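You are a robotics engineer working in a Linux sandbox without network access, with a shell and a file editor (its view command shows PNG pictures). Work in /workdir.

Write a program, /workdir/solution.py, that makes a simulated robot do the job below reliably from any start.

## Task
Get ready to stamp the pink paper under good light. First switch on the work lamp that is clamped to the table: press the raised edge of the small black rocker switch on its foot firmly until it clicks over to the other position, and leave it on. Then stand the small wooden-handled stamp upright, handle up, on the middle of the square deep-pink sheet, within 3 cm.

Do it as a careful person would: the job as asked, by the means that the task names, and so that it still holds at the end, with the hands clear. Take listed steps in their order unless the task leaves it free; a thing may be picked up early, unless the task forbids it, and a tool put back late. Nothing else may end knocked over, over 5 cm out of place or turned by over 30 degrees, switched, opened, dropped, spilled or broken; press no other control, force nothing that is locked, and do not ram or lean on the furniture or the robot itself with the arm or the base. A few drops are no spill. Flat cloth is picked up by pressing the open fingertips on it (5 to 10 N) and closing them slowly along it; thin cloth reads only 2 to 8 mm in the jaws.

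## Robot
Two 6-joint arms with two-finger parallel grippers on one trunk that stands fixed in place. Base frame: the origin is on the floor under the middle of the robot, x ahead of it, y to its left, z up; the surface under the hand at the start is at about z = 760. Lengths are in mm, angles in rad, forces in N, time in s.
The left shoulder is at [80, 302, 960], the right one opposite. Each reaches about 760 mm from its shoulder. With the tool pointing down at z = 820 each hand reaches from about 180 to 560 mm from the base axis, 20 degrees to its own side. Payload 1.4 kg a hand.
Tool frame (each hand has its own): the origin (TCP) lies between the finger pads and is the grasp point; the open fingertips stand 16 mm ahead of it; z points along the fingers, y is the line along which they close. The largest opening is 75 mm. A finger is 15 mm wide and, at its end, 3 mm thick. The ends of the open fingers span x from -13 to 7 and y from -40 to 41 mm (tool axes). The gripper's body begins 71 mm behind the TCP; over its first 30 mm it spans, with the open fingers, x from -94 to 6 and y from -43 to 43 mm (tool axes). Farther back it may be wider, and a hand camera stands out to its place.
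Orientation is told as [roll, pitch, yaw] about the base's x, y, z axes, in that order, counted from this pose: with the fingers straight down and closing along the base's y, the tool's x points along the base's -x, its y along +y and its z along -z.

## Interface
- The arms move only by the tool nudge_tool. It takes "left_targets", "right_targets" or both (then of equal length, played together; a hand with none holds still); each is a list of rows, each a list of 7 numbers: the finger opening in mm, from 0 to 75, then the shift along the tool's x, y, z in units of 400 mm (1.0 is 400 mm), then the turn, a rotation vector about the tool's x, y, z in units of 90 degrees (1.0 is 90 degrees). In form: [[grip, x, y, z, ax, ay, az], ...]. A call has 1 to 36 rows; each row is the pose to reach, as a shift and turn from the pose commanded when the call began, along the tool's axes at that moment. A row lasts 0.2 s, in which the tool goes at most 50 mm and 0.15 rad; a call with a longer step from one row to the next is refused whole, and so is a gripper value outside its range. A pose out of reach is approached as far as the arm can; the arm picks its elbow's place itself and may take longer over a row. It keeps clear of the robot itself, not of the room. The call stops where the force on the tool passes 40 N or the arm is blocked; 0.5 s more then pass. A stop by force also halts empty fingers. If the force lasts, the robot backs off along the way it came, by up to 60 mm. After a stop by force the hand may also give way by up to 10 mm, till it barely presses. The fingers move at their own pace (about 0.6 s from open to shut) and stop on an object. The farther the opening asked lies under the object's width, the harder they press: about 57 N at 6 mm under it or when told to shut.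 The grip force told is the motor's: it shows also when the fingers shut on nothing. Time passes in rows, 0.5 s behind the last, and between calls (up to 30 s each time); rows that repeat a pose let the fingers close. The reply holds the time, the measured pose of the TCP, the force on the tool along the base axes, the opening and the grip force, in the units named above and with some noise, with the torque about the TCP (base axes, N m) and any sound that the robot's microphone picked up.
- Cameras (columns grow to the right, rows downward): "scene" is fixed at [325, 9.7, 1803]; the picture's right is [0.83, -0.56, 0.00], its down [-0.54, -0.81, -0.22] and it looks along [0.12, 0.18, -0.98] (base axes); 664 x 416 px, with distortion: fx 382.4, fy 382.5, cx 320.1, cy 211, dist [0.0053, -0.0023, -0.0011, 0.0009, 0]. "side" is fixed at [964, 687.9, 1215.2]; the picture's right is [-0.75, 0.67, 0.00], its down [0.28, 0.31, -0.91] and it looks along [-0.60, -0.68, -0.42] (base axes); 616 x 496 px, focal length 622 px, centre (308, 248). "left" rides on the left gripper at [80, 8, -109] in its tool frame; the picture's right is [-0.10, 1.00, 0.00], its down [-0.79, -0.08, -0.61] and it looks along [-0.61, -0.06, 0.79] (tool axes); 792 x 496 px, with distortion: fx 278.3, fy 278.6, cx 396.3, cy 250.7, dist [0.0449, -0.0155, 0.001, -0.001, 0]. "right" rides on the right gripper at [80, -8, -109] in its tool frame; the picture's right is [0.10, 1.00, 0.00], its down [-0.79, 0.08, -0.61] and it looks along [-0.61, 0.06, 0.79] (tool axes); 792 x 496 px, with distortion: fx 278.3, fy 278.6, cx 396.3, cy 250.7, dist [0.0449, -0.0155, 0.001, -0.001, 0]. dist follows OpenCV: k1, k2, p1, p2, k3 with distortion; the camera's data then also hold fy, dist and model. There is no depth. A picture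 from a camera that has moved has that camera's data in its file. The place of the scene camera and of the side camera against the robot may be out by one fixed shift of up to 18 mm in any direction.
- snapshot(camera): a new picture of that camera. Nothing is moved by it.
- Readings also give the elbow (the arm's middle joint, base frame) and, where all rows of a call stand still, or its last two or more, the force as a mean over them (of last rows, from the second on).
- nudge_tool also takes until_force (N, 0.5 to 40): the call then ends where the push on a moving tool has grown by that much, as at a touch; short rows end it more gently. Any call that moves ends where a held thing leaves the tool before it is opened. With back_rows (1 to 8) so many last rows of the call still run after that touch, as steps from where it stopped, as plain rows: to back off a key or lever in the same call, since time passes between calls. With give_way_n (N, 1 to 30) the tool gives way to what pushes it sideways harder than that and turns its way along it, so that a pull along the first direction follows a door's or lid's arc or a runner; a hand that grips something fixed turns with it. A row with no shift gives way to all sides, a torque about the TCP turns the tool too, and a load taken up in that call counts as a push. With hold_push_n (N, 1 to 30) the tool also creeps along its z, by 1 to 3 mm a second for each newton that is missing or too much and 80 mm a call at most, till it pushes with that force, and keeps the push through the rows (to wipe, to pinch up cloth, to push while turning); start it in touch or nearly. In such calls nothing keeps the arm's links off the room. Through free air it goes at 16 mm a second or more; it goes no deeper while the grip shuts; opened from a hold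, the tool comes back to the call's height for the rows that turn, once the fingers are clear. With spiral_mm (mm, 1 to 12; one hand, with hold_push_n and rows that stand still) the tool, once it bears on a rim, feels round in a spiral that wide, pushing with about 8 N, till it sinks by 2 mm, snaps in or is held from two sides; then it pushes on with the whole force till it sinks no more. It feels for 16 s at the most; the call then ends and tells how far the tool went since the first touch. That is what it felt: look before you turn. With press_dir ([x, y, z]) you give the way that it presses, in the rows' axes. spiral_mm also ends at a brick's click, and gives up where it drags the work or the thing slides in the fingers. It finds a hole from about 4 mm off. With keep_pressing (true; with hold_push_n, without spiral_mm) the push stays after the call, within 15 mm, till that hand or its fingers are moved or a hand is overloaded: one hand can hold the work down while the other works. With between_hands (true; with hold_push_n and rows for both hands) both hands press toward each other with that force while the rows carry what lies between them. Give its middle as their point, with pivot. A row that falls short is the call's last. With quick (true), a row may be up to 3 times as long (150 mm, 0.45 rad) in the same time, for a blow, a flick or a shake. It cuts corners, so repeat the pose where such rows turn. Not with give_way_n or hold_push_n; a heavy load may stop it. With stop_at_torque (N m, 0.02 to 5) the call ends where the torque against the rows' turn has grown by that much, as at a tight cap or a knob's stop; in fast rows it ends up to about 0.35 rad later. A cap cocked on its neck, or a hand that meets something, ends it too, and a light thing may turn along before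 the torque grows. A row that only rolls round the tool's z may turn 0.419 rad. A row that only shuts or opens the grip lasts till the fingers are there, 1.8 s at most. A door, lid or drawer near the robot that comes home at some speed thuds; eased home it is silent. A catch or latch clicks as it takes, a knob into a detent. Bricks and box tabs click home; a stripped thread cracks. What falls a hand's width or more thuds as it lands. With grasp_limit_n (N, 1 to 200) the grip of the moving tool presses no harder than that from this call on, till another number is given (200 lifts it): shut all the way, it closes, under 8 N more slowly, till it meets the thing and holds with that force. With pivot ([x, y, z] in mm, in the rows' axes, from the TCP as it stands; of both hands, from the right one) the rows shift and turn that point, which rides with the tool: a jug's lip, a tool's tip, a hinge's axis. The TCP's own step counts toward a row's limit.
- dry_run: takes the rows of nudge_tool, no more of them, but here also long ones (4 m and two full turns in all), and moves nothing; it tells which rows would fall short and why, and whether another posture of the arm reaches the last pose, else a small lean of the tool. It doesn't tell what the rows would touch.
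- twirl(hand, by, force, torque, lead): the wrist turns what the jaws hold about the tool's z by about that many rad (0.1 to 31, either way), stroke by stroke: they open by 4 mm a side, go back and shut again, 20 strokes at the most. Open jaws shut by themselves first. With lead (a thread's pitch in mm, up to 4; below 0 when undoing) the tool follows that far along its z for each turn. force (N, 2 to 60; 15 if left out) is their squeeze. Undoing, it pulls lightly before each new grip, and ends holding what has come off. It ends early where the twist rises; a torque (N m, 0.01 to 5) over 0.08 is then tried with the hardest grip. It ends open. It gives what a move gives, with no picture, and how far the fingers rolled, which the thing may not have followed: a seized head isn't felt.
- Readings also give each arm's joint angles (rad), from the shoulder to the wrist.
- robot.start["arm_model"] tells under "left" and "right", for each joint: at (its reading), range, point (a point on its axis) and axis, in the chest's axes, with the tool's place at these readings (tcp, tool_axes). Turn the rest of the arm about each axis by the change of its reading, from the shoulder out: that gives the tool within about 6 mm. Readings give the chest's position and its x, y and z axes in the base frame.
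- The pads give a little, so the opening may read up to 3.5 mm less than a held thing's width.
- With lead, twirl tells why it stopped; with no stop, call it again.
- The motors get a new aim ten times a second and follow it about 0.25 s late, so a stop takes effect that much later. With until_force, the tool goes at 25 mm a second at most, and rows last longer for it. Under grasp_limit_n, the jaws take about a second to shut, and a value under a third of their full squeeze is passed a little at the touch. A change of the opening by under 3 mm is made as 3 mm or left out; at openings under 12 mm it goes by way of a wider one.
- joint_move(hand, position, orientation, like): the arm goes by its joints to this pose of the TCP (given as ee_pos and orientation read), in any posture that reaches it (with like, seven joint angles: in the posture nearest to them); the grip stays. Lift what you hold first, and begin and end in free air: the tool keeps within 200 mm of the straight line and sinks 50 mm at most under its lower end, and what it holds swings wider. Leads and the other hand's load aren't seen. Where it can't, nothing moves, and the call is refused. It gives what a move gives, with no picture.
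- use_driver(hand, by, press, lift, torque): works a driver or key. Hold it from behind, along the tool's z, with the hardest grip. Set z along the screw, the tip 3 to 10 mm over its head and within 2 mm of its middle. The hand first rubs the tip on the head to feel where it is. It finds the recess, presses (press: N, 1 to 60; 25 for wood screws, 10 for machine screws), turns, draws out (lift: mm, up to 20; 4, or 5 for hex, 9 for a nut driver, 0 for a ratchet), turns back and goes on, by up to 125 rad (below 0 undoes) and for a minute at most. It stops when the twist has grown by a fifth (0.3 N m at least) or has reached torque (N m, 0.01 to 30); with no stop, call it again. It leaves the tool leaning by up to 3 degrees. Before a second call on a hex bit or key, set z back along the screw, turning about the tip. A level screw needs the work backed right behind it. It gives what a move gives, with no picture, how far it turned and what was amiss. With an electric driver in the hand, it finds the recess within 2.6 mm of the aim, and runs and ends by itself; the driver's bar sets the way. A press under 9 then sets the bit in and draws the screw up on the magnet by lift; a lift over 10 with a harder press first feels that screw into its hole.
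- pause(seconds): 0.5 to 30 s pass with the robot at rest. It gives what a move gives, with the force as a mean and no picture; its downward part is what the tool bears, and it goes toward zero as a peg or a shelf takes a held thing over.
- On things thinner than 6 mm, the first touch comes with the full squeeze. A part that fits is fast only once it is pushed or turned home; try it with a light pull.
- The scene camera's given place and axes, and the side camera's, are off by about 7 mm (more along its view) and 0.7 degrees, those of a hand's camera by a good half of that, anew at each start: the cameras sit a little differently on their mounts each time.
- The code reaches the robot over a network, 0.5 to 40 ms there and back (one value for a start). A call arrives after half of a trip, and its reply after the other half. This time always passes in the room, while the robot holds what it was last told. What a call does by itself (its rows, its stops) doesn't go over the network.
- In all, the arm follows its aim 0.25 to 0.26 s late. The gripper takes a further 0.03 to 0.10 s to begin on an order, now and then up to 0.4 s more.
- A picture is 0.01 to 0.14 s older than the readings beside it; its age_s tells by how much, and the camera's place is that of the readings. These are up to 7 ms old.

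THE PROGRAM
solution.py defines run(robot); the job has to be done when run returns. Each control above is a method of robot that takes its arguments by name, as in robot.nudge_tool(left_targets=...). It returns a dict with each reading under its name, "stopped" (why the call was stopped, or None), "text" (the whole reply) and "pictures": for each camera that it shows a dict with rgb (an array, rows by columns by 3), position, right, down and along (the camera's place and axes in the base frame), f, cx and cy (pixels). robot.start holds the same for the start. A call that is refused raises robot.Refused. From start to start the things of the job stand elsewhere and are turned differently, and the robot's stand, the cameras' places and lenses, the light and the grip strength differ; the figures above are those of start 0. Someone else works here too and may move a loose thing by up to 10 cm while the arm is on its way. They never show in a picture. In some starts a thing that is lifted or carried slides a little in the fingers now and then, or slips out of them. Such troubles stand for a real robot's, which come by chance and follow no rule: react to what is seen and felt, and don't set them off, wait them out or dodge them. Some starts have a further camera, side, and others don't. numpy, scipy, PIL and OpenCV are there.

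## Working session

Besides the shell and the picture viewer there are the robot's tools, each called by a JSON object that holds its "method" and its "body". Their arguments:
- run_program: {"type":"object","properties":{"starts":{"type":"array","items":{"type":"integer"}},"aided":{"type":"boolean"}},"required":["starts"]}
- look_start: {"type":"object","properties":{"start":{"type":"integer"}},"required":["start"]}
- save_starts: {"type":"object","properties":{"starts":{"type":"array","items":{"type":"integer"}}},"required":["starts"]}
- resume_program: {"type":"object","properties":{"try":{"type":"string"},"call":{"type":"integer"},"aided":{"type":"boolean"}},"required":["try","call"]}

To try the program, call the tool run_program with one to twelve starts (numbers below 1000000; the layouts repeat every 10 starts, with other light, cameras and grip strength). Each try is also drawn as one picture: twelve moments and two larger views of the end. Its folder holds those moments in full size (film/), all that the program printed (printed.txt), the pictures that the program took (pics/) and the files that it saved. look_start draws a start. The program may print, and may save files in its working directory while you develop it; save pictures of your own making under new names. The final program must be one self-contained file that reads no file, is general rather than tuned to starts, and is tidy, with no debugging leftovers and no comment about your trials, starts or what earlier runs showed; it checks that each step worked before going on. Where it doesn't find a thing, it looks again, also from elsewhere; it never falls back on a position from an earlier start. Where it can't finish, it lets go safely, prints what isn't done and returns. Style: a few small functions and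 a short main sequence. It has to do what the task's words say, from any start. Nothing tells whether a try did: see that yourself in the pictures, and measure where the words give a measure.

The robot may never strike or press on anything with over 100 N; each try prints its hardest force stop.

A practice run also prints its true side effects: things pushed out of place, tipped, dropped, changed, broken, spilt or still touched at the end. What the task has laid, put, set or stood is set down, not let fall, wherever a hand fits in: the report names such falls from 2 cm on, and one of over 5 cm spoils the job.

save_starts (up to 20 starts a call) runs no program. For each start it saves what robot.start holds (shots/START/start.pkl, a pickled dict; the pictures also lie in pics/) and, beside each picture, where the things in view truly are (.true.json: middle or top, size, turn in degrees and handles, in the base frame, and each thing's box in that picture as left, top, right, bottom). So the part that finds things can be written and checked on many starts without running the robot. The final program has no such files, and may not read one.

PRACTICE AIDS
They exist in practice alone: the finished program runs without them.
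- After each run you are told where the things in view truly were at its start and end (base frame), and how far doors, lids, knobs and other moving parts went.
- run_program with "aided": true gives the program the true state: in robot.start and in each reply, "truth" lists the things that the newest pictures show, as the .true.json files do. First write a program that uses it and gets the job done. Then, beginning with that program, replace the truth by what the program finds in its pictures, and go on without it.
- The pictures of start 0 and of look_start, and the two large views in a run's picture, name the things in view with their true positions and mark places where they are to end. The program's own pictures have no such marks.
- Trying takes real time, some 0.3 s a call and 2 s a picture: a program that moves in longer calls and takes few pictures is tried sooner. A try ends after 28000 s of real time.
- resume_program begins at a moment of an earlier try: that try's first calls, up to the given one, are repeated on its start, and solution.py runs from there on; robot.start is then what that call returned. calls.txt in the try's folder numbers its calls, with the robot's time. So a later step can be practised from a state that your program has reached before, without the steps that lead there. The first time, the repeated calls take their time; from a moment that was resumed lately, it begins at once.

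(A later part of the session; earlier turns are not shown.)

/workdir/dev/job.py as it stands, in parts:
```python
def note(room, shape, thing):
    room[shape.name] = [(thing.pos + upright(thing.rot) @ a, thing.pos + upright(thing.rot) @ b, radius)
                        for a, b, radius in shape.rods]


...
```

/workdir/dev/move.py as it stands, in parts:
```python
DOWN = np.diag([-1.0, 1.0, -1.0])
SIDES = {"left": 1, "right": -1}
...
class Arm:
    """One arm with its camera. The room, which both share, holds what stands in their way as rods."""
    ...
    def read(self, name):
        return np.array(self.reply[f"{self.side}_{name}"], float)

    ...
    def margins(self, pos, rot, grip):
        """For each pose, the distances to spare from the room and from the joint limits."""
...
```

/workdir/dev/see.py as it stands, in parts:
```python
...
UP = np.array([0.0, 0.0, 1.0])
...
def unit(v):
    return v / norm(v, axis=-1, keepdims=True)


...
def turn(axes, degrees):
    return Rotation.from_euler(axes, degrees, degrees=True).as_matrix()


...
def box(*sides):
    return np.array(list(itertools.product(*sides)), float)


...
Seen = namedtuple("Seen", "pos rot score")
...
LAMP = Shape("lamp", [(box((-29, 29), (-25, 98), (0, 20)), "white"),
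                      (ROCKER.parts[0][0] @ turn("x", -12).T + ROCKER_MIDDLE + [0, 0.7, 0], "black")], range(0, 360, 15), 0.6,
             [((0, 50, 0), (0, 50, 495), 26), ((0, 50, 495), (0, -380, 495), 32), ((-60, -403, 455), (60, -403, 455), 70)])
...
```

```bash
cd /workdir; cat runs/014_start14/log.txt | cut -c1-220 | head -120; cat dev/rv.py; ls runs/014_start14 runs/014_start14/pics
```

```text
found lamp True [592.4  11.9 767. ] 0.8
found stamp True [ 341.4 -192.5  757.5] 0.77
  to [286.6 405.7 910. ]
   l  [283.2 404.2 910. ] [ 0.  1. 25.] F [-3.1 -2.7 -0.5] w 75.0  t=4.0
  to [ 286.6 -405.7  910. ]
   r  [ 286.6 -404.9  912.6] [ -0.   0. -25.] F [-0.9  1.   1.5] w 75.0  t=6.7
found lamp True [592.2  12.1 765.4] 0.8
plan press right 0.0 35.0 20.0 65.0 (array([20.5]), array([48.2]))
  to [ 359.1 -160.5  950. ]
   r  [ 357.5 -160.9  951.5] [  2. -62.  24.] F [-0.1 -0.9  2.2] w 75.0  t=11.5
fingers right [-1.  -2.8  1.8] 0.58
  to [586.7 -51.8 877.4]
   r  [585.8 -51.6 878. ] [ 19. -36.   3.] F [-5.5 -2.8  0.5] w 0.0  t=14.4
see lamp [583.7   9.1 751.6] [3.5 1.5 0.8] 0.76
   miss [ -6.8  -5.8 -15.1]
  to [578.  -25.4 839.9]
   r  [580.1 -26.1 844. ] [ 20. -35.   1.] F [ 0.2 -0.4  1.9] w 0.0  t=16.3
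see lamp [586.   10.3 751.2] [3.5 1.1 1.5] 0.68
   miss [ 0.1  1.7 -4.6]
  to [579.6  -6.4 821.4]
   r  [574.8  -9.4 814.5] [ 19. -34.   2.] F [-5.  -3.3  0.4] w 0.0  t=18.4
see lamp [590.8   9.3 750.4] [ 1.6 -0.1  0. ] 0.55
   miss [8.3 3.7 6.5]
  to [583.1  -5.7 812. ]
   r  [584.5  -4.7 815.2] [ 20. -35.   2.] F [-4.7 -2.6  0.6] w 0.0  t=20.0
  to [583.1  -5.7 809. ]
   r  [584.7  -4.5 809.2] [ 20. -35.   2.] F [-5.4 -3.6  1.2] w 0.0  t=21.2
  to [583.1  -5.7 806. ]
   r  [585.5  -4.3 809. ] [ 20. -36.   2.] F [ 1.3 -0.4  1.4] w 0.0  t=22.3
   r 1 [585.1  -4.4 799.6] [ 21. -37.   1.] F [4.1 1.2 3.2] w 0.0  t=24.9
TOUCH [2.  1.3 2.6] tip [-4.9 -7.5 35.2] miss [7.8 4.8 0. ] 0.53 [-11.5]
  to [585.1  -4.4 821.8]
   r  [580.9  -6.4 801.2] [ 20. -36.   2.] F [ 0.6  0.8 -1.4] w 0.0  t=26.1
  to [580.9  -6.4 821.8]
   r  [575.2  -9.  815.5] [ 20. -34.   2.] F [ 7.5  2.6 -2.1] w 0.0  t=27.2
  to [575.2 -10.4 811.8]
   r  [577.1 -10.  815.9] [ 20. -35.   2.] F [ 6.   1.9 -1.2] w 0.0  t=28.4
  to [575.2 -10.4 808.8]
   r  [574.9 -10.9 809.4] [ 20. -35.   1.] F [4.3 2.6 0. ] w 0.0  t=29.5
  to [575.2 -10.4 805.8]
   r  [575.1 -10.6 809.4] [ 20. -35.   2.] F [-2.4 -1.2 -1. ] w 0.0  t=30.7
   r 1 [570.7 -12.7 792.9] [ 21. -36.   1.] F [5.1 2.3 1.4] w 0.0  t=33.2
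TOUCH [-4.5 -2.3 -3.9] tip [-24.7 -17.3  30.9] miss [-22.9 -10.1   0. ] 0.49 [-11.7]
  to [570.7 -12.7 822. ]
   r  [562.2 -17.4 795.9] [ 20. -34.   2.] F [ 1.3  0.1 -3.7] w 0.0  t=34.4
  to [562.2 -17.4 822. ]
   r  [565.6 -16.  830.4] [ 20. -35.   2.] F [ 0.4  0.4 -2.5] w 0.0  t=35.6
  to [583.3  -2.6 812. ]
   r  [588.6  -1.  832.3] [ 21. -37.   1.] F [-5.4 -3.5  0.6] w 0.0  t=36.7
  to [583.3  -2.6 809. ]
   r  [582.7  -3.9 805.4] [ 20. -34.   2.] F [-2.  -1.   1.1] w 0.0  t=37.9
  to [583.3  -2.6 806. ]
   r  [581.8  -2.2 803.4] [ 20. -35.   2.] F [-3.2 -1.9  0. ] w 0.0  t=39.0
   r 1 [583.3  -1.3 799. ] [ 21. -36.   2.] F [4.2 1.5 1.8] w 0.0  t=41.5
TOUCH [-0.   1.3  2. ] tip [-7.3 -4.8 35. ] miss [4.7 7.3 0. ] 0.53 [-11.8]
   r 4 [584.8   0.  797. ] [ 23. -39.   0.] F [3.5 1.  4.4] w 0.0  t=44.2
   r 6 [584.5  -0.4 794.7] [ 26. -43.  -2.] F [3.7 2.7 6.6] w 0.0  t=46.7
   r 8 [588.5   1.4 798.1] [ 31. -49.  -6.] F [ 0.9 -0.3 -0.5] w 0.0 stopped in row 10 (right hand): the arm was blocked (hand on something outside); the commanded pose is now the measured one t=49.8 stops so far=1
  to [588.5   1.4 827. ]
   r  [579.2  -3.1 806.5] [ 29. -46.  -4.] F [ 0.1 -0.1 -3. ] w 0.0  t=50.9 stops so far=1
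  to [579.2  -3.1 827. ]
   r  [581.3  -2.2 831.4] [ 29. -47.  -4.] F [-0.2  0.7 -1.9] w 0.0  t=52.0 stops so far=1
  to [583.6 -23.6 839. ]
   r  [585.5 -22.2 853.1] [ 20. -36.   1.] F [-5.9 -2.1  1.1] w 0.0  t=53.6 stops so far=1
SWITCH  angle -10.48 0.79 [-11.8]
TROUBLE the switch has not gone over
  to [ 286.6 -405.7  910. ]
   r  [ 289.2 -405.1  906.7] [ -0.   1. -25.] F [-0.5  1.5 -2.5] w 0.0  t=58.1 stops so far=1
found lamp True [592.2  12.1 765.4] 0.79
plan press right 0.0 35.0 20.0 65.0 (array([20.5]), array([48.2]))
  to [586.7 -51.8 877.4]
   r  [583.8 -56.2 883.4] [ 19. -35.   2.] F [-5.6 -2.9 -0.6] w 0.0  t=63.2 stops so far=1
see lamp [582.3  11.9 751.8] [3.6 1.4 1.2] 0.77
   miss [ -6.2   1.5 -20.4]
  to [576.7 -22.7 840. ]
   r  [580.9 -20.4 845.9] [ 21. -36.   2.] F [ 0.2 -0.4  1.4] w 0.0  t=65.3 stops so far=1
see lamp [585.7   9.9 751. ] [3.4 1.1 1.4] 0.68
   miss [-1.  -4.3 -6.7]
  to [579.3  -6.7 821.2]
   r  [575.5  -9.1 813.4] [ 20. -34.   2.] F [-5.3 -2.6  0.7] w 0.0  t=67.1 stops so far=1
see lamp [590.9   9.4 750.6] [1.9 0.1 0.3] 0.55
   miss [7.9 3.3 7.7]
  to [583.4  -5.8 812.1]
   r  [585.   -4.5 816. ] [ 20. -35.   2.] F [-5.5 -3.2  0.9] w 0.0  t=68.8 stops so far=1
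  to [583.4  -5.8 809.1]
   r  [585.5  -5.1 812.7] [ 20. -35.   2.] F [-1.8 -1.1  2.4] w 0.0  t=70.0 stops so far=1
  to [583.4  -5.8 806.1]
   r  [584.3  -5.6 806.6] [ 20. -35.   2.] F [-2.6 -1.5  1.5] w 0.0  t=71.1 stops so far=1
   r 1 [585.6  -4.8 799.8] [ 21. -36.   1.] F [3.4 0.4 2.5] w 0.0  t=73.6 stops so far=1
TOUCH [2.2 1.  2.7] tip [-4.9 -7.8 35.7] miss [9.3 5.2 0. ] 0.53 [-11.5]
  to [585.6  -4.8 821.9]
   r  [582.1  -6.8 800.9] [ 20. -36.   2.] F [ 0.9  0.2 -1.6] w 0.0  t=74.9 stops so far=1
  to [582.1  -6.8 821.9]
   r  [573.7 -10.8 812. ] [ 19. -33.   2.] F [ 1.1  0.4 -2.4] w 0.0  t=76.0 stops so far=1
  to [573.7 -10.8 821.9]
   r  [574.5 -10.5 822.8] [ 19. -33.   2.] F [-0.3  0.  -2.5] w 0.0  t=77.2 stops so far=1
  to [575.4 -11.  811.9]
   r  [577.   -9.2 815.9] [ 20. -35.   2.] F [ 5.7  2.9 -0.5] w 0.0  t=78.3 stops so far=1
  to [575.4 -11.  808.9]
   r  [575.2 -11.  812.5] [ 20. -35.   2.] F [ 1.6  1.8 -0.6] w 0.0  t=79.4 stops so far=1
  to [575.4 -11.  805.9]
   r  [577.4 -10.5 812.9] [ 20. -36.   1.] F [-1.5 -1.4  1. ] w 0.0  t=80.6 stops so far=1
   r 1 [569.9 -14.3 791.7] [ 21. -36.   1.] F [1.  0.4 1.2] w 0.0  t=83.1 stops so far=1
TOUCH [-5.5 -3.3 -5.2] tip [-26.3 -20.7  29.8] miss [-27.3 -15.    0. ] 0.47 [-11.8]
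  to [569.9 -14.3 822. ]
   r  [563.  -18.2 796.8] [ 19. -34.   2.] F [-0.3  0.6 -2.3] w 0.0  t=84.6 stops so far=1
  to [563.  -18.2 822. ]
   r  [565.7 -16.6 828.2] [ 20. -35.   2.] F [ 0.5 -0.2 -1.4] w 0.0  t=85.7 stops so far=1
  to [583.8  -3.4 812. ]
   r  [588.8  -3.1 831.7] [ 21. -37.   1.] F [-4.7 -1.2  1.3] w 0.0  t=86.8 stops so far=1
  to [583.8  -3.4 809. ]
   r  [583.3  -4.6 808. ] [ 20. -34.   2.] F [-4.9 -2.7  0.4] w 0.0  t=88.0 stops so far=1
  to [583.8  -3.4 806. ]
   r  [584.5  -3.5 807.5] [ 20. -35.   2.] F [ 0.3 -0.2  1.7] w 0.0  t=89.1 stops so far=1
   r 1 [584.7  -2.4 799.2] [ 21. -36.   1.] F [3.8 1.2 3.9] w 0.0  t=91.7 stops so far=1
TOUCH [0.9 1.  2.2] tip [-5.4 -6.3 35.2] miss [7.3 6.2 0. ] 0.53 [-11.7]
   r 4 [586.5  -1.  796.6] [ 23. -40.  -0.] F [2.1 1.1 4.5] w 0.0  t=94.3 stops so far=1
   r 6 [586.2  -0.9 794.3] [ 26. -43.  -2.] F [3.4 1.9 5.6] w 0.0  t=96.9 stops so far=1
   r 8 [589.2   0.6 797.2] [ 32. -49.  -6.] F [ 0.9  0.3 -0.6] w 0.0 stopped in row 10 (right hand): the arm was blocked (hand on something outside); the commanded pose is now the measured one t=99.9 stops so far=2
  to [589.2   0.6 827.1]
"""recorded hand views of a run"""
from ov import *
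import os
def views(run):
    recs=[json.loads(l) for l in open(f'/workdir/runs/{run}/views.jsonl')]
    files=sorted(f for f in glob.glob(f'/workdir/runs/{run}/pics/*.png') if ('left' in os.path.basename(f) or 'right' in os.path.basename(f)) and not os.path.basename(f).startswith('000'))
    for f,r in zip(files,recs):
        c=load(f); r['pos']=np.array(r['pos']); r['rot']=np.array(r['rot']); r['name']=os.path.basename(f)[:-4]; r['c']=c
        r['view']=View(c,0 if r['mount'] is None else r['rot']@r['mount'],False)
        r['T']={t['name']:t for t in r['truth'] or []}
        yield r
runs/014_start14:
calls.txt
film
film.png
log.txt
pics
printed.txt
solution.py
views.jsonl

runs/014_start14/pics:
000_left.json
000_left.png
000_right.json
000_right.png
000_scene.json
000_scene.png
000_side.json
000_side.png
004_scene.json
004_scene.png
006_right.json
006_right.png
009_right.json
009_right.png
011_right.json
011_right.png
013_right.json
013_right.png
019_right.json
019_right.png
028_right.json
028_right.png
036_right.json
036_right.png
045_right.json
045_right.png
048_scene.json
048_scene.png
051_right.json
051_right.png
053_right.json
053_right.png
055_right.json
055_right.png
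061_right.json
061_right.png
071_right.json
071_right.png
080_right.json
080_right.png
089_right.json
089_right.png
092_scene.json
092_scene.png
094_right.json
094_right.png
097_right.json
097_right.png
099_right.json
099_right.png
105_right.json
105_right.png
114_right.json
114_right.png
122_right.json
122_right.png
130_right.json
130_right.png
133_scene.json
133_scene.png
135_right.json
135_right.png
137_right.json
137_right.png
140_right.json
140_right.png
145_right.json
145_right.png
154_right.json
154_right.png
162_right.json
162_right.png
170_right.json
170_right.png
```

View /workdir/start0/pics/000_side.png

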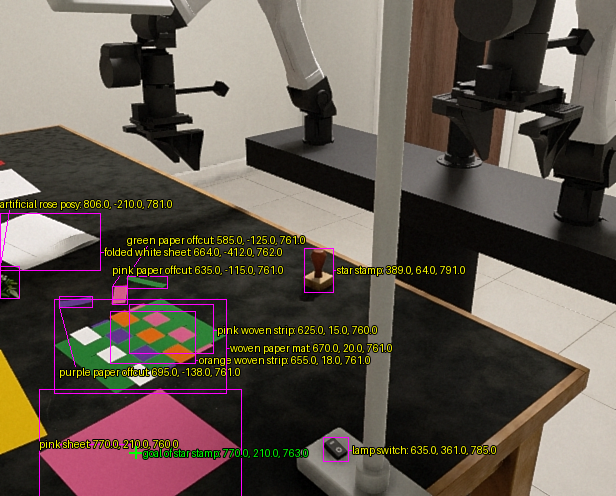

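```bash
cd /workdir/dev; cat crop.py; cat ov.py; python3 crop.py /tmp/a.png 250 120 550 360 2 3 ../runs/014_start14/pics/009_right.png ../runs/014_start14/pics/011_right.png ../runs/014_start14/pics/013_right.png ../runs/014_start14/pics/019_right.png ../runs/014_start14/pics/028_right.png ../runs/014_start14/pics/045_right.png
```

```text
import sys, cv2, numpy as np
# usage: crop.py out x0 y0 x1 y1 scale cols files...
out=sys.argv[1]; x0,y0,x1,y1=map(int,sys.argv[2:6]); s=float(sys.argv[6]); cols=int(sys.argv[7])
ims=[]
for f in sys.argv[8:]:
    im=cv2.imread(f)[y0:y1,x0:x1]
    im=cv2.resize(im,None,fx=s,fy=s,interpolation=cv2.INTER_CUBIC)
    cv2.putText(im,f.split('/')[-1],(4,14),0,0.5,(0,0,255),1)
    ims.append(im)
while len(ims)%cols: ims.append(np.zeros_like(ims[0]))
cv2.imwrite(out,np.vstack([np.hstack(ims[i:i+cols]) for i in range(0,len(ims),cols)]))
from util import *
from see import *
np.set_printoptions(precision=2,suppress=True,linewidth=200)
def toolpose(c,side):
    s=1 if side=='left' else -1
    r=np.array([-0.10*s,1.0,0]);al=np.array([-0.61,-0.06*s,0.79])
    al=unit(al); r=unit(r-al*(r@al)); d=np.cross(al,r)
    A=np.array([r,d,al]); W=np.array([c['right'],c['down'],c['along']])
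    rot=W.T@A
    return c['position']-rot@np.array([80,8*s,-109]),rot
def overlay(view,shapes,centre,half=50,k=5,gamma=.6):
    u=view.pixels(centre); x0,y0=int(u[0]-half),int(u[1]-half)
    im=cv2.warpAffine(np.clip(view.rgb,0,255),np.float32([[k,0,-k*x0+(k-1)/2],[0,k,-k*y0+(k-1)/2]]),(2*half*k,2*half*k),flags=cv2.INTER_CUBIC)
    im=(255*(np.clip(im,0,255)/255)**gamma).astype(np.uint8)
    for shape,seen,col in shapes:
        for corners,_ in shape.parts:
            p=(view.pixels(seen.pos+corners@seen.rot.T)-[x0,y0])*k+(k-1)/2
            cv2.polylines(im,[cv2.convexHull(np.round(p).astype(np.int32))],True,col,1)
    return im
if __name__=='__main__':
    c=load('../runs/003_start1/pics/006_left'); v=View(c,0,False); pos,rot=toolpose(c,'left')
    f=fit(v,FINGERS,Seen(pos,rot,0),[6,6,6,.005,.005,.005],8); print(rot.T@(pos-f.pos),f.score)
    ims=[overlay(v,[(FINGERS,Seen(pos,rot,0),(255,0,0)),(FINGERS,f,(0,255,0))],pos+rot@[0,s*38,5]) for s in(-1,1)]
    mount=rot.T@(pos-f.pos)
    lamp=Seen(np.array([480.6,211,756.6]),np.eye(3),1)
    for n in ('009','018','031','036'):
        c=load(f'../runs/003_start1/pics/{n}_left'); pos,rot=toolpose(c,'left'); v=View(c,rot@mount,False)
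        l=search(v,LAMP,lamp); print(l.pos,l.score)
        CL=Shape([(FINGER-[0,37.5,0],'black'),((FINGER-[0,37.5,0])*[1,-1,1],'black')],[])
        ims.append(overlay(v,[(LAMP,l,(0,255,0)),(CL,Seen(pos,rot,0),(255,0,0))],l.pos+[0,0,25]))
    save('/tmp/a.png',sheet(ims,3))
```

View /tmp/a.png

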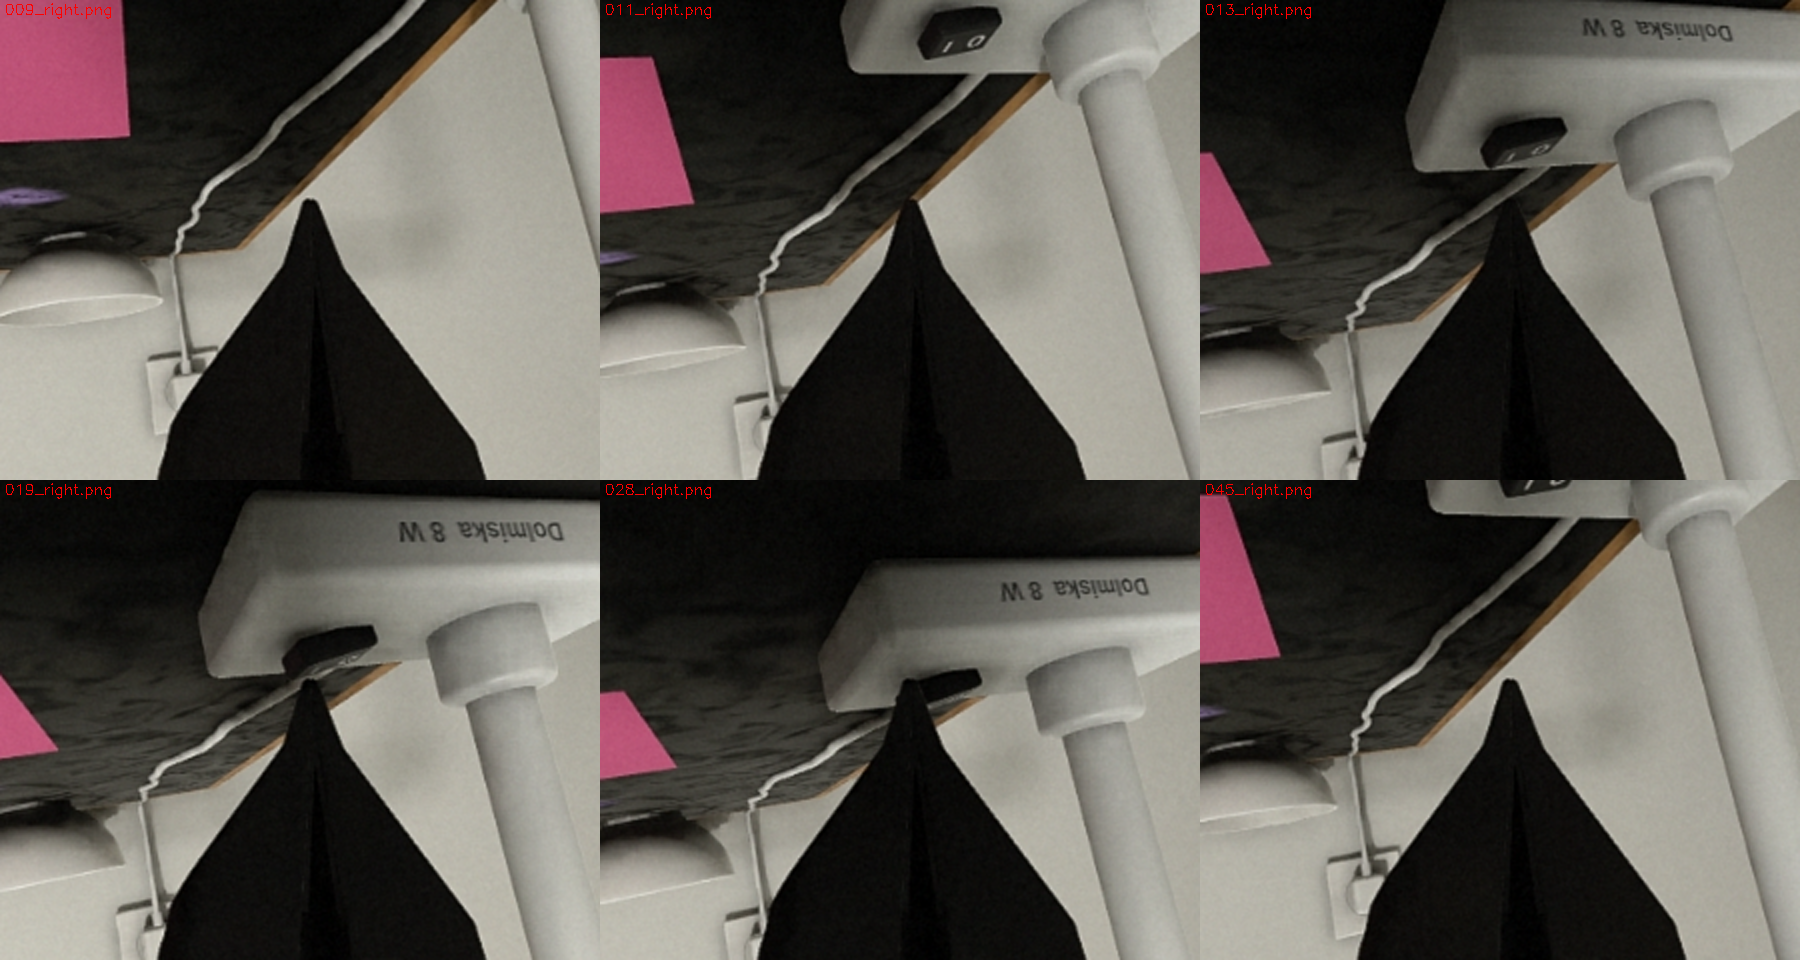

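```bash
cd /workdir/dev; cat tplan.py; cat util.py; cat > tp2.py <<'EOF'
import sys, pickle
exec(open('see.py').read()); exec(open('move.py').read().replace('log(','(lambda *a:0)(')); 
def log(*a): pass
exec(open('job.py').read())
np.set_printoptions(precision=1,suppress=True,linewidth=200)
class R: start={}
for sw in [(585,10),(585,110),(635,360),(535,160),(485,210)]:
    room={}; arms=[Arm(R,s,room) for s in SIDES]
    lamp=Seen(np.array([*sw,760.]),np.eye(3),1); note(room,LAMP,lamp)
    print('switch',sw)
    for arm in arms:
      for yaw in range(-150,151,15):
        tilt,roll=box(range(-45,46,3),range(-45,46,3)).T
        rot=turn('xy',np.c_[roll,-tilt])@turn('z',yaw)@DOWN
        pos=lamp.pos+[0,-9,31]-rot@[1,0,15]
        ease=arm.ease(pos,rot,0,30*UP)
        c,s=arm.margins(pos,rot,0)
        lean=np.degrees(np.arccos(-rot[:,2,2]))
        ok=(c>12)&(s>15)&(ease>0)
        if not ok.any(): continue
        eye=rot@[79,0,-124]; el=np.degrees(np.arcsin(unit(eye)[:,2]))
        wr=rot@[-45,0,-181]
        k=np.where(ok,lean,999).argmin()
        print(' ',arm.side,'yaw',yaw,'tilt/roll',tilt[k],roll[k],'lean %.0f elev %.0f clear %.0f spare %.0f'%(lean[k],el[k],c[k],s[k]),'eye',eye[k],'wrist',wr[k])
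EOF
python3 tp2.py
```

```text
import sys; sys.path.insert(0,'..')
from solution import *
import solution
L={0:((635,360),(389,64)),1:((485,210),(394,-110)),2:((485,210),(297,53)),3:((585,110),(567,-122)),4:((585,10),(333,-191)),5:((485,210),(319,107)),6:((585,10),(316,-154)),7:((535,160),(367,-22)),8:((485,260),(392,97)),9:((485,260),(251,-82))}
class R: start={}
if __name__=='__main__':
  for k,(sw,st) in L.items():
    room={}; arms=[Arm(R,s,room) for s in SIDES]
    lamp=Seen(np.array([*sw,760.]),np.eye(3),1); note(room,LAMP,lamp)
    print(k,end=' '); plan_press(arms,lamp)
    plan_carry(arms,Seen(np.array([*st,760.]),np.eye(3),1),Seen(lamp.pos+[135,-150,0],np.eye(3),1))
import cv2, numpy as np, json, glob, pickle
def load(path):
    path=path.replace('.png','')
    c=json.load(open(path+'.json'))
    for k in ('position','right','down','along'): c[k]=np.array(c[k],float)
    c['rgb']=cv2.imread(path+'.png')[:,:,::-1].copy()
    return c
def K(c): return np.array([[c['f'],0,c['cx']],[0,c.get('fy',c['f']),c['cy']],[0,0,1.]])
def D(c): return np.array(c.get('dist') if c.get('dist') is not None else [0]*5,float)
def RC(c): return np.array([c['right'],c['down'],c['along']]).T
def proj(c,P):
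    P=np.asarray(P,float).reshape(-1,3)
    q=(P-c['position'])@RC(c)
    return cv2.projectPoints(q,np.zeros(3),np.zeros(3),K(c),D(c))[0].reshape(-1,2)
def ray(c,uv):
    n=cv2.undistortPoints(np.asarray(uv,float).reshape(-1,1,2),K(c),D(c)).reshape(-1,2)
    return np.c_[n,np.ones(len(n))]@RC(c).T
def hit(c,uv,z):
    r=ray(c,uv); return c['position']+r*((z-c['position'][2])/r[:,2:3])
def tri(pairs):
    A=np.zeros((3,3));b=np.zeros(3)
    for c,uv in pairs:
        r=ray(c,uv)[0]; r/=np.linalg.norm(r); M=np.eye(3)-np.outer(r,r); A+=M;b+=M@c['position']
    return np.linalg.solve(A,b)
def truth(s):
    T={}
    for f in glob.glob(f'/workdir/shots/{s}/pics/*.true.json'):
        for t in json.load(open(f))['things']: T[t['name']]=t
    return T
def crop(img,x0,y0,x1,y1,k,gamma=1.0,grid=20):
    im=img[y0:y1,x0:x1]
    im=(255*(im/255.)**gamma).astype(np.uint8)
    im=cv2.resize(im,None,fx=k,fy=k,interpolation=cv2.INTER_CUBIC)
    if grid:
        for x in range((x0//grid+1)*grid,x1,grid):
            X=int((x-x0+.5)*k); cv2.line(im,(X,0),(X,8),(0,255,255),1); cv2.putText(im,str(x),(X-10,20),0,.35,(0,255,255),1)
        for y in range((y0//grid+1)*grid,y1,grid):
            Y=int((y-y0+.5)*k); cv2.line(im,(0,Y),(8,Y),(0,255,255),1); cv2.putText(im,str(y),(10,Y+4),0,.35,(0,255,255),1)
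    return im
def save(p,rgb): cv2.imwrite(p,rgb[:,:,::-1])
def sheet(ims,cols):
    h=max(i.shape[0] for i in ims);w=max(i.shape[1] for i in ims)
    ims=[cv2.copyMakeBorder(i,0,h-i.shape[0],0,w-i.shape[1],0) for i in ims]
    while len(ims)%cols: ims.append(np.zeros_like(ims[0]))
    return np.vstack([np.hstack(ims[i:i+cols]) for i in range(0,len(ims),cols)])
switch (585, 10)
  left yaw -150 tilt/roll 36.0 12.0 lean 38 elev 80 clear 13 spare 18 eye [-20.8  12.9 145. ] wrist [-132.8  -59.6  116.5]
  left yaw -135 tilt/roll 42.0 12.0 lean 43 elev 68 clear 12 spare 33 eye [-47.4  28.9 136.1] wrist [-137.7  -68.8  105.4]
  left yaw -120 tilt/roll 36.0 -18.0 lean 40 elev 44 clear 12 spare 78 eye [-24.9 103.4 101.5] wrist [-126.5   18.9  135.8]
  left yaw -105 tilt/roll 30.0 -9.0 lean 31 elev 46 clear 12 spare 44 eye [-37.6  94.8 106. ] wrist [-102.9  -14.6  154.9]
  left yaw -90 tilt/roll 27.0 -6.0 lean 28 elev 44 clear 20 spare 16 eye [-52.2  91.5 102.5] wrist [-83.9 -25.8 164.6]
  left yaw -75 tilt/roll 30.0 -6.0 lean 31 elev 38 clear 12 spare 19 eye [-75.4  88.9  89.7] wrist [-82.2 -24.3 165.7]
  left yaw -60 tilt/roll 36.0 0.0 lean 36 elev 32 clear 18 spare 18 eye [-104.8   68.4   77.1] wrist [-88.2 -39.  159.7]
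  left yaw -45 tilt/roll 36.0 0.0 lean 36 elev 27 clear 13 spare 16 eye [-118.1   55.9   67.5] wrist [-80.6 -31.8 165.1]
  left yaw -30 tilt/roll 39.0 0.0 lean 39 elev 21 clear 14 spare 27 eye [-131.2   39.5   53.3] wrist [-83.6 -22.5 165.2]
  left yaw -15 tilt/roll 39.0 3.0 lean 39 elev 19 clear 14 spare 23 eye [-137.9   13.9   49. ] wrist [-79.6 -21.1 167.4]
  right yaw -90 tilt/roll 21.0 27.0 lean 34 elev 68 clear 19 spare 15 eye [-52.4  14.1 136.6] wrist [ -50.5 -122.3  131.5]
  right yaw -75 tilt/roll 18.0 6.0 lean 19 elev 54 clear 20 spare 17 eye [-60.   62.9 118.6] wrist [-43.1 -62.1 170.5]
  right yaw -60 tilt/roll 18.0 12.0 lean 22 elev 53 clear 20 spare 15 eye [-79.4  41.1 116.7] wrist [-30.8 -75.8 167.6]
  right yaw -45 tilt/roll 21.0 12.0 lean 24 elev 45 clear 20 spare 16 eye [-99.8  28.9 104.1] wrist [-31.4 -68.8 170.5]
  right yaw -30 tilt/roll 24.0 12.0 lean 27 elev 38 clear 18 spare 18 eye [-115.2   12.9   90.5] wrist [-34.5 -59.6 173.3]
  right yaw -15 tilt/roll 27.0 12.0 lean 29 elev 32 clear 16 spare 21 eye [-125.    -5.8   77.2] wrist [-40.5 -49.  175.3]
  right yaw 0 tilt/roll 27.0 15.0 lean 31 elev 29 clear 15 spare 20 eye [-124.8  -32.1   70.9] wrist [-39.3 -46.8 176.2]
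  right yaw 15 tilt/roll 24.0 24.0 lean 33 elev 26 clear 13 spare 20 eye [-112.4  -69.1   64.9] wrist [-29.5 -63.  173.1]
  right yaw 30 tilt/roll 21.0 33.0 lean 38 elev 21 clear 13 spare 23 eye [ -93.4 -100.7   52.5] wrist [-22.4 -79.7 167.1]
  right yaw 45 tilt/roll 18.0 39.0 lean 42 elev 16 clear 16 spare 24 eye [ -72.  -121.4   41. ] wrist [-19.4 -89.2 162.7]
  right yaw 60 tilt/roll 15.0 42.0 lean 44 elev 14 clear 15 spare 24 eye [ -50.2 -133.8   34.6] wrist [-19.8 -92.2 160.9]
  right yaw 75 tilt/roll 9.0 45.0 lean 46 elev 12 clear 12 spare 16 eye [ -25.5 -141.6   30.1] wrist [-13.3 -97.3 158.6]
  right yaw 90 tilt/roll 24.0 36.0 lean 42 elev 20 clear 13 spare 68 eye [ -21.9 -136.8   49.2] wrist [-70.3 -70.  157.9]
  right yaw 105 tilt/roll 33.0 18.0 lean 37 elev 38 clear 15 spare 75 eye [ -34.2 -110.9   90.3] wrist [-110.8  -14.6  149.3]
  right yaw 120 tilt/roll 18.0 27.0 lean 32 elev 37 clear 16 spare 53 eye [  13.  -117.3   87.7] wrist [-76.7 -47.4 163.3]
  right yaw 135 tilt/roll 6.0 27.0 lean 28 elev 38 clear 15 spare 18 eye [  46.7 -106.1   90.5] wrist [-50.  -53.8 171.4]
switch (585, 110)
  left yaw -150 tilt/roll 24.0 27.0 lean 36 elev 81 clear 19 spare 15 eye [ 10.3 -21.1 145.1] wrist [ -97.  -102.2  122.1]
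  left yaw -135 tilt/roll 24.0 21.0 lean 31 elev 87 clear 14 spare 22 eye [ -4.2   7.7 146.8] wrist [-93.2 -94.6 131. ]
  left yaw -120 tilt/roll 30.0 24.0 lean 38 elev 75 clear 17 spare 18 eye [-36.3  12.1 142. ] wrist [ -94.2 -109.2  118.2]
  left yaw -105 tilt/roll 30.0 -9.0 lean 31 elev 46 clear 12 spare 98 eye [-37.6  94.8 106. ] wrist [-102.9  -14.6  154.9]
  left yaw -90 tilt/roll 24.0 0.0 lean 24 elev 50 clear 13 spare 45 eye [-50.4  79.  113.3] wrist [-73.6 -45.  165.4]
  left yaw -75 tilt/roll 18.0 -3.0 lean 18 elev 47 clear 14 spare 19 eye [-56.5  82.7 107.7] wrist [-45.5 -33.9 177.7]
  left yaw -60 tilt/roll 24.0 3.0 lean 24 elev 43 clear 16 spare 22 eye [-87.9  61.8 100.3] wrist [-52.1 -48.4 172.4]
  left yaw -45 tilt/roll 27.0 6.0 lean 28 elev 38 clear 15 spare 23 eye [-108.4   42.6   89.7] wrist [-51.9 -50.6 171.9]
  left yaw -30 tilt/roll 27.0 9.0 lean 28 elev 35 clear 15 spare 15 eye [-119.4   19.6   83.6] wrist [-44.8 -50.5 173.8]
  left yaw -15 tilt/roll 27.0 9.0 lean 28 elev 32 clear 13 spare 17 eye [-125.     0.8   77.3] wrist [-41.6 -39.8 177.4]
  left yaw 0 tilt/roll 30.0 15.0 lean 33 elev 26 clear 15 spare 20 eye [-128.3  -32.1   64.2] wrist [-48.4 -46.8 173.9]
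  left yaw 15 tilt/roll 36.0 27.0 lean 44 elev 15 clear 16 spare 18 eye [-121.2  -74.5   37. ] wrist [-62.7 -71.8 160.3]
  left yaw 30 tilt/roll 36.0 30.0 lean 46 elev 12 clear 13 spare 20 eye [-106.9  -96.2   30.7] wrist [-67.2 -71.  158.8]
  left yaw 45 tilt/roll 39.0 36.0 lean 51 elev 7 clear 14 spare 21 eye [ -85.9 -118.1   17.3] wrist [-79.2 -80.6 148.4]
  left yaw 60 tilt/roll 39.0 36.0 lean 51 elev 9 clear 13 spare 26 eye [ -68.5 -128.2   21.9] wrist [-89.1 -74.9 145.8]
  left yaw 75 tilt/roll 39.0 30.0 lean 48 elev 16 clear 15 spare 18 eye [ -59.5 -128.1   40.9] wrist [-103.3  -52.9  146. ]
  left yaw 90 tilt/roll 45.0 9.0 lean 46 elev 32 clear 12 spare 18 eye [-77.9 -97.4  77.9] wrist [-131.4   16.1  131.4]
  right yaw -75 tilt/roll 27.0 18.0 lean 32 elev 53 clear 19 spare 20 eye [-82.5  34.3 116.8] wrist [-61.7 -97.3 146.7]
  right yaw -60 tilt/roll 30.0 18.0 lean 35 elev 43 clear 19 spare 19 eye [-103.7   26.7  100.7] wrist [-60.6 -93.  149.9]
  right yaw -45 tilt/roll 33.0 18.0 lean 37 elev 34 clear 19 spare 19 eye [-120.5   14.8   83. ] wrist [-61.7 -86.2 153.5]
  right yaw -30 tilt/roll 36.0 18.0 lean 40 elev 26 clear 19 spare 19 eye [-131.8   -0.8   65.1] wrist [-65.6 -77.3 156.5]
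  right yaw -15 tilt/roll 36.0 21.0 lean 41 elev 22 clear 19 spare 16 eye [-134.1  -25.3   54.7] wrist [-61.7 -75.7 158.9]
  right yaw 0 tilt/roll 36.0 24.0 lean 42 elev 18 clear 20 spare 16 eye [-130.5  -50.4   45.2] wrist [-60.8 -73.6 160.2]
  right yaw 15 tilt/roll 36.0 27.0 lean 44 elev 15 clear 16 spare 18 eye [-121.2  -74.5   37. ] wrist [-62.7 -71.8 160.3]
  right yaw 30 tilt/roll 33.0 33.0 lean 45 elev 13 clear 16 spare 18 eye [-102.3 -100.7   31.9] wrist [-56.7 -79.7 158.8]
  right yaw 45 tilt/roll 30.0 36.0 lean 46 elev 12 clear 13 spare 16 eye [ -82.1 -118.1   30.5] wrist [-55.  -80.6 158.9]
  right yaw 60 tilt/roll 27.0 42.0 lean 49 elev 9 clear 14 spare 22 eye [ -56.2 -133.8   23.4] wrist [-52.9 -92.2 153.3]
  right yaw 75 tilt/roll 24.0 42.0 lean 47 elev 11 clear 12 spare 21 eye [ -35.4 -139.7   29.2] wrist [-55.9 -88.8 154.2]
  right yaw 90 tilt/roll 24.0 36.0 lean 42 elev 20 clear 13 spare 19 eye [ -21.9 -136.8   49.2] wrist [-70.3 -70.  157.9]
  right yaw 105 tilt/roll 27.0 27.0 lean 37 elev 32 clear 13 spare 17 eye [ -16.2 -124.3   76.9] wrist [-92.6 -43.4 156. ]
  right yaw 120 tilt/roll 24.0 27.0 lean 36 elev 37 clear 19 spare 18 eye [   3.8 -117.3   88.6] wrist [-93.3 -47.4 154.3]
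  right yaw 135 tilt/roll 24.0 24.0 lean 33 elev 46 clear 19 spare 21 eye [  14.2 -101.5  105.5] wrist [-101.6  -44.6  149.9]
switch (635, 360)
  left yaw -120 tilt/roll 15.0 33.0 lean 36 elev 86 clear 19 spare 17 eye [  1.6 -10.2 146.7] wrist [ -55.5 -131.3  120.3]
  left yaw -105 tilt/roll 30.0 -9.0 lean 31 elev 46 clear 12 spare 20 eye [-37.6  94.8 106. ] wrist [-102.9  -14.6  154.9]
  left yaw -90 tilt/roll 24.0 0.0 lean 24 elev 50 clear 13 spare 60 eye [-50.4  79.  113.3] wrist [-73.6 -45.  165.4]
  left yaw -75 tilt/roll 18.0 0.0 lean 18 elev 49 clear 17 spare 23 eye [-57.8  76.3 111.6] wrist [-44.9 -43.5 175.7]
  left yaw -60 tilt/roll 21.0 3.0 lean 21 elev 45 clear 15 spare 25 eye [-82.5  61.8 104.8] wrist [-43.  -48.4 174.9]
  left yaw -45 tilt/roll 21.0 6.0 lean 22 elev 43 clear 12 spare 15 eye [-98.4  42.6 100.6] wrist [-33.6 -50.6 176.4]
  left yaw -30 tilt/roll 24.0 9.0 lean 26 elev 38 clear 13 spare 21 eye [-114.8   19.6   89.7] wrist [-35.7 -50.5 176. ]
  left yaw -15 tilt/roll 24.0 12.0 lean 27 elev 35 clear 16 spare 17 eye [-120.8   -5.8   83.7] wrist [-31.3 -49.  177.2]
  left yaw 0 tilt/roll 24.0 9.0 lean 26 elev 33 clear 12 spare 16 eye [-122.   -19.4   79.8] wrist [-31.6 -28.3 181.6]
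  left yaw 15 tilt/roll 27.0 27.0 lean 37 elev 22 clear 17 spare 25 eye [-113.9  -74.5   55.5] wrist [-36.9 -71.8 168.1]
  left yaw 30 tilt/roll 24.0 33.0 lean 40 elev 19 clear 13 spare 15 eye [ -96.  -100.7   47.5] wrist [-31.1 -79.7 165.7]
  left yaw 45 tilt/roll 24.0 36.0 lean 42 elev 15 clear 13 spare 22 eye [ -78.5 -118.1   38.9] wrist [-38.1 -80.6 163.8]
  left yaw 60 tilt/roll 24.0 42.0 lean 47 elev 10 clear 13 spare 26 eye [ -54.9 -133.8   26.3] wrist [-44.8 -92.2 155.9]
  left yaw 75 tilt/roll 24.0 42.0 lean 47 elev 11 clear 12 spare 38 eye [ -35.4 -139.7   29.2] wrist [-55.9 -88.8 154.2]
  left yaw 90 tilt/roll 24.0 36.0 lean 42 elev 20 clear 13 spare 56 eye [ -21.9 -136.8   49.2] wrist [-70.3 -70.  157.9]
  left yaw 105 tilt/roll 33.0 15.0 lean 36 elev 40 clear 13 spare 50 eye [ -37.3 -105.8   95. ] wrist [-111.1   -4.9  149.7]
switch (535, 160)
  left yaw -150 tilt/roll 12.0 33.0 lean 35 elev 69 clear 19 spare 16 eye [ 40.8 -34.4 137. ] wrist [ -67.1 -117.4  128.4]
  left yaw -135 tilt/roll 3.0 6.0 lean 7 elev 64 clear 20 spare 15 eye [ 49.   42.6 131.9] wrist [-41.  -50.6 174.8]
  left yaw -120 tilt/roll -3.0 6.0 lean 7 elev 61 clear 16 spare 17 eye [ 46.3  55.1 128.2] wrist [-13.3 -57.7 176.9]
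  left yaw -105 tilt/roll 30.0 -9.0 lean 31 elev 46 clear 12 spare 105 eye [-37.6  94.8 106. ] wrist [-102.9  -14.6  154.9]
  left yaw -90 tilt/roll 24.0 0.0 lean 24 elev 50 clear 13 spare 112 eye [-50.4  79.  113.3] wrist [-73.6 -45.  165.4]
  left yaw -75 tilt/roll 15.0 3.0 lean 15 elev 53 clear 12 spare 61 eye [-52.8  69.7 118.2] wrist [-34.9 -52.9 175.4]
  left yaw -60 tilt/roll 9.0 3.0 lean 9 elev 54 clear 14 spare 29 eye [-58.9  61.8 119.7] wrist [ -5.7 -48.4 180. ]
  left yaw -45 tilt/roll 9.0 6.0 lean 11 elev 54 clear 14 spare 18 eye [-75.4  42.6 118.8] wrist [  3.8 -50.6 179.5]
  left yaw -30 tilt/roll 12.0 12.0 lean 17 elev 50 clear 15 spare 16 eye [-93.8  12.9 112.4] wrist [  2.3 -59.6 176.7]
  left yaw -15 tilt/roll 15.0 15.0 lean 21 elev 43 clear 16 spare 23 eye [-106.1  -12.3  101.1] wrist [ -2.5 -58.1 177.2]
  left yaw 0 tilt/roll 15.0 15.0 lean 21 elev 40 clear 15 spare 27 eye [-107.3  -32.1   95.2] wrist [ -1.8 -46.8 180.5]
  left yaw 15 tilt/roll 12.0 15.0 lean 19 elev 41 clear 15 spare 21 eye [-98.4 -51.8  96.1] wrist [  5.5 -35.6 183. ]
  left yaw 30 tilt/roll 21.0 33.0 lean 38 elev 21 clear 13 spare 26 eye [ -93.4 -100.7   52.5] wrist [-22.4 -79.7 167.1]
  left yaw 45 tilt/roll 24.0 36.0 lean 42 elev 15 clear 13 spare 39 eye [ -78.5 -118.1   38.9] wrist [-38.1 -80.6 163.8]
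  left yaw 60 tilt/roll 21.0 42.0 lean 46 elev 11 clear 13 spare 22 eye [ -53.5 -133.8   29.1] wrist [-36.5 -92.2 158. ]
  left yaw 75 tilt/roll 36.0 33.0 lean 47 elev 15 clear 14 spare 19 eye [ -53.2 -131.5   38.5] wrist [-93.7 -62.1 148.8]
  left yaw 90 tilt/roll 45.0 9.0 lean 46 elev 32 clear 12 spare 30 eye [-77.9 -97.4  77.9] wrist [-131.4   16.1  131.4]
  right yaw -75 tilt/roll 24.0 24.0 lean 33 elev 57 clear 19 spare 17 eye [-77.4  19.3 123.5] wrist [ -49.4 -113.3  139.6]
  right yaw -60 tilt/roll 24.0 21.0 lean 31 elev 50 clear 19 spare 16 eye [-93.1  19.4 112.1] wrist [ -42.5 -101.2  150.8]
  right yaw -45 tilt/roll 30.0 18.0 lean 35 elev 37 clear 19 spare 18 eye [-116.    14.8   89.1] wrist [-53.6 -86.2 156.5]
  right yaw -30 tilt/roll 33.0 18.0 lean 37 elev 29 clear 19 spare 17 eye [-128.3   -0.8   71.9] wrist [-57.3 -77.3 159.8]
  right yaw -15 tilt/roll 30.0 27.0 lean 39 elev 26 clear 19 spare 17 eye [-126.   -38.1   65.6] wrist [-40.3 -92.5 156.8]
  right yaw 0 tilt/roll 36.0 21.0 lean 41 elev 19 clear 20 spare 17 eye [-132.   -44.4   47.2] wrist [-62.9 -64.9 163.2]
  right yaw 15 tilt/roll 33.0 27.0 lean 42 elev 17 clear 15 spare 16 eye [-119.1  -74.5   43.3] wrist [-54.3 -71.8 163.4]
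  right yaw 30 tilt/roll 30.0 33.0 lean 43 elev 15 clear 14 spare 18 eye [-100.5 -100.7   37.2] wrist [-48.3 -79.7 161.6]
  right yaw 45 tilt/roll 27.0 36.0 lean 44 elev 14 clear 14 spare 18 eye [ -80.4 -118.1   34.8] wrist [-46.6 -80.6 161.6]
  right yaw 60 tilt/roll 21.0 42.0 lean 46 elev 11 clear 13 spare 17 eye [ -53.5 -133.8   29.1] wrist [-36.5 -92.2 158. ]
  right yaw 75 tilt/roll 24.0 42.0 lean 47 elev 11 clear 12 spare 32 eye [ -35.4 -139.7   29.2] wrist [-55.9 -88.8 154.2]
  right yaw 90 tilt/roll 24.0 36.0 lean 42 elev 20 clear 13 spare 27 eye [ -21.9 -136.8   49.2] wrist [-70.3 -70.  157.9]
  right yaw 105 tilt/roll 27.0 27.0 lean 37 elev 32 clear 13 spare 20 eye [ -16.2 -124.3   76.9] wrist [-92.6 -43.4 156. ]
  right yaw 120 tilt/roll 24.0 27.0 lean 36 elev 37 clear 19 spare 21 eye [   3.8 -117.3   88.6] wrist [-93.3 -47.4 154.3]
  right yaw 135 tilt/roll 24.0 24.0 lean 33 elev 46 clear 19 spare 23 eye [  14.2 -101.5  105.5] wrist [-101.6  -44.6  149.9]
  right yaw 150 tilt/roll 21.0 21.0 lean 29 elev 54 clear 19 spare 16 eye [ 27.5 -81.3 119.4] wrist [-99.8 -43.9 151.3]
switch (485, 210)
  left yaw -150 tilt/roll 12.0 36.0 lean 38 elev 67 clear 19 spare 15 eye [ 41.2 -40.9 135.1] wrist [ -65.8 -124.6  122.2]
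  left yaw -135 tilt/roll 9.0 12.0 lean 15 elev 72 clear 13 spare 16 eye [ 34.4  28.9 140. ] wrist [-58.1 -68.8 163.4]
  left yaw -120 tilt/roll -6.0 3.0 lean 7 elev 56 clear 16 spare 48 eye [ 52.6  61.8 122.6] wrist [ -3.7 -48.4 180.1]
  left yaw -105 tilt/roll -12.0 0.0 lean 12 elev 53 clear 13 spare 41 eye [ 45.8  76.3 117. ] wrist [ 26.2 -43.5 179.5]
  left yaw -90 tilt/roll 24.0 0.0 lean 24 elev 50 clear 13 spare 149 eye [-50.4  79.  113.3] wrist [-73.6 -45.  165.4]
  left yaw -75 tilt/roll 15.0 3.0 lean 15 elev 53 clear 12 spare 126 eye [-52.8  69.7 118.2] wrist [-34.9 -52.9 175.4]
  left yaw -60 tilt/roll 9.0 3.0 lean 9 elev 54 clear 14 spare 93 eye [-58.9  61.8 119.7] wrist [ -5.7 -48.4 180. ]
  left yaw -45 tilt/roll 3.0 3.0 lean 4 elev 57 clear 13 spare 62 eye [-62.4  49.3 123.7] wrist [ 22.4 -41.2 180.5]
  left yaw -30 tilt/roll -3.0 6.0 lean 7 elev 63 clear 14 spare 30 eye [-61.7  26.3 130.9] wrist [ 48.2 -41.3 175.4]
  left yaw -15 tilt/roll 0.0 12.0 lean 12 elev 59 clear 13 spare 33 eye [-76.3  -5.8 125.5] wrist [ 43.5 -49.  174.6]
  left yaw 0 tilt/roll 0.0 15.0 lean 15 elev 55 clear 12 spare 31 eye [-79.  -32.1 119.8] wrist [ 45.  -46.8 174.8]
  left yaw 15 tilt/roll 9.0 15.0 lean 17 elev 43 clear 13 spare 72 eye [-93.3 -51.8 101.1] wrist [ 15.1 -35.6 182.5]
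  left yaw 30 tilt/roll 0.0 18.0 lean 18 elev 46 clear 14 spare 39 eye [-68.4 -75.9 105.7] wrist [ 39.  -34.5 179.1]
  left yaw 45 tilt/roll -3.0 30.0 lean 30 elev 34 clear 15 spare 20 eye [ -51.6 -110.4   82.3] wrist [ 40.8 -62.9 170.8]
  left yaw 60 tilt/roll 0.0 39.0 lean 39 elev 21 clear 13 spare 21 eye [ -39.5 -131.2   53.3] wrist [ 22.5 -83.6 165.2]
  left yaw 75 tilt/roll 3.0 45.0 lean 45 elev 13 clear 15 spare 21 eye [ -22.2 -141.6   32.6] wrist [  3.3 -97.3 159.1]
  left yaw 90 tilt/roll 42.0 18.0 lean 45 elev 28 clear 14 spare 24 eye [ -62.6 -113.5   69.5] wrist [-124.5  -13.1  138.3]
  right yaw -75 tilt/roll 42.0 24.0 lean 47 elev 40 clear 18 spare 16 eye [-111.8   19.3   93.6] wrist [ -90.2 -113.3  117.5]
  right yaw -60 tilt/roll 21.0 24.0 lean 31 elev 53 clear 19 spare 18 eye [-87.4  12.1 117.6] wrist [ -32.6 -109.2  147.6]
  right yaw -45 tilt/roll 24.0 24.0 lean 33 elev 44 clear 19 spare 16 eye [-106.3    0.6  101.5] wrist [ -32.9 -102.7  152.2]
  right yaw -30 tilt/roll 33.0 18.0 lean 37 elev 29 clear 19 spare 16 eye [-128.3   -0.8   71.9] wrist [-57.3 -77.3 159.8]
  right yaw -15 tilt/roll 27.0 30.0 lean 39 elev 28 clear 19 spare 18 eye [-121.4  -44.3   70.1] wrist [ -29.8 -100.6  154.2]
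  right yaw 0 tilt/roll 30.0 30.0 lean 41 elev 21 clear 19 spare 20 eye [-122.1  -62.    53.5] wrist [-39.4 -90.5 158.3]
  right yaw 15 tilt/roll 33.0 27.0 lean 42 elev 17 clear 15 spare 15 eye [-119.1  -74.5   43.3] wrist [-54.3 -71.8 163.4]
  right yaw 30 tilt/roll 30.0 33.0 lean 43 elev 15 clear 14 spare 19 eye [-100.5 -100.7   37.2] wrist [-48.3 -79.7 161.6]
  right yaw 45 tilt/roll 27.0 36.0 lean 44 elev 14 clear 14 spare 19 eye [ -80.4 -118.1   34.8] wrist [-46.6 -80.6 161.6]
  right yaw 60 tilt/roll 21.0 42.0 lean 46 elev 11 clear 13 spare 22 eye [ -53.5 -133.8   29.1] wrist [-36.5 -92.2 158. ]
  right yaw 75 tilt/roll 15.0 45.0 lean 47 elev 11 clear 13 spare 20 eye [ -28.5 -141.6   27.3] wrist [-29.8 -97.3 156.3]
  right yaw 90 tilt/roll 24.0 36.0 lean 42 elev 20 clear 13 spare 25 eye [ -21.9 -136.8   49.2] wrist [-70.3 -70.  157.9]
  right yaw 105 tilt/roll 27.0 30.0 lean 39 elev 29 clear 17 spare 23 eye [ -13.2 -128.1   71. ] wrist [-91.4 -52.9 153.7]
  right yaw 120 tilt/roll 24.0 27.0 lean 36 elev 37 clear 19 spare 15 eye [   3.8 -117.3   88.6] wrist [-93.3 -47.4 154.3]
  right yaw 135 tilt/roll 24.0 24.0 lean 33 elev 46 clear 19 spare 15 eye [  14.2 -101.5  105.5] wrist [-101.6  -44.6  149.9]
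  right yaw 150 tilt/roll 21.0 24.0 lean 31 elev 52 clear 19 spare 19 eye [ 29.  -86.5 115.3] wrist [-98.9 -53.1 148.9]
```

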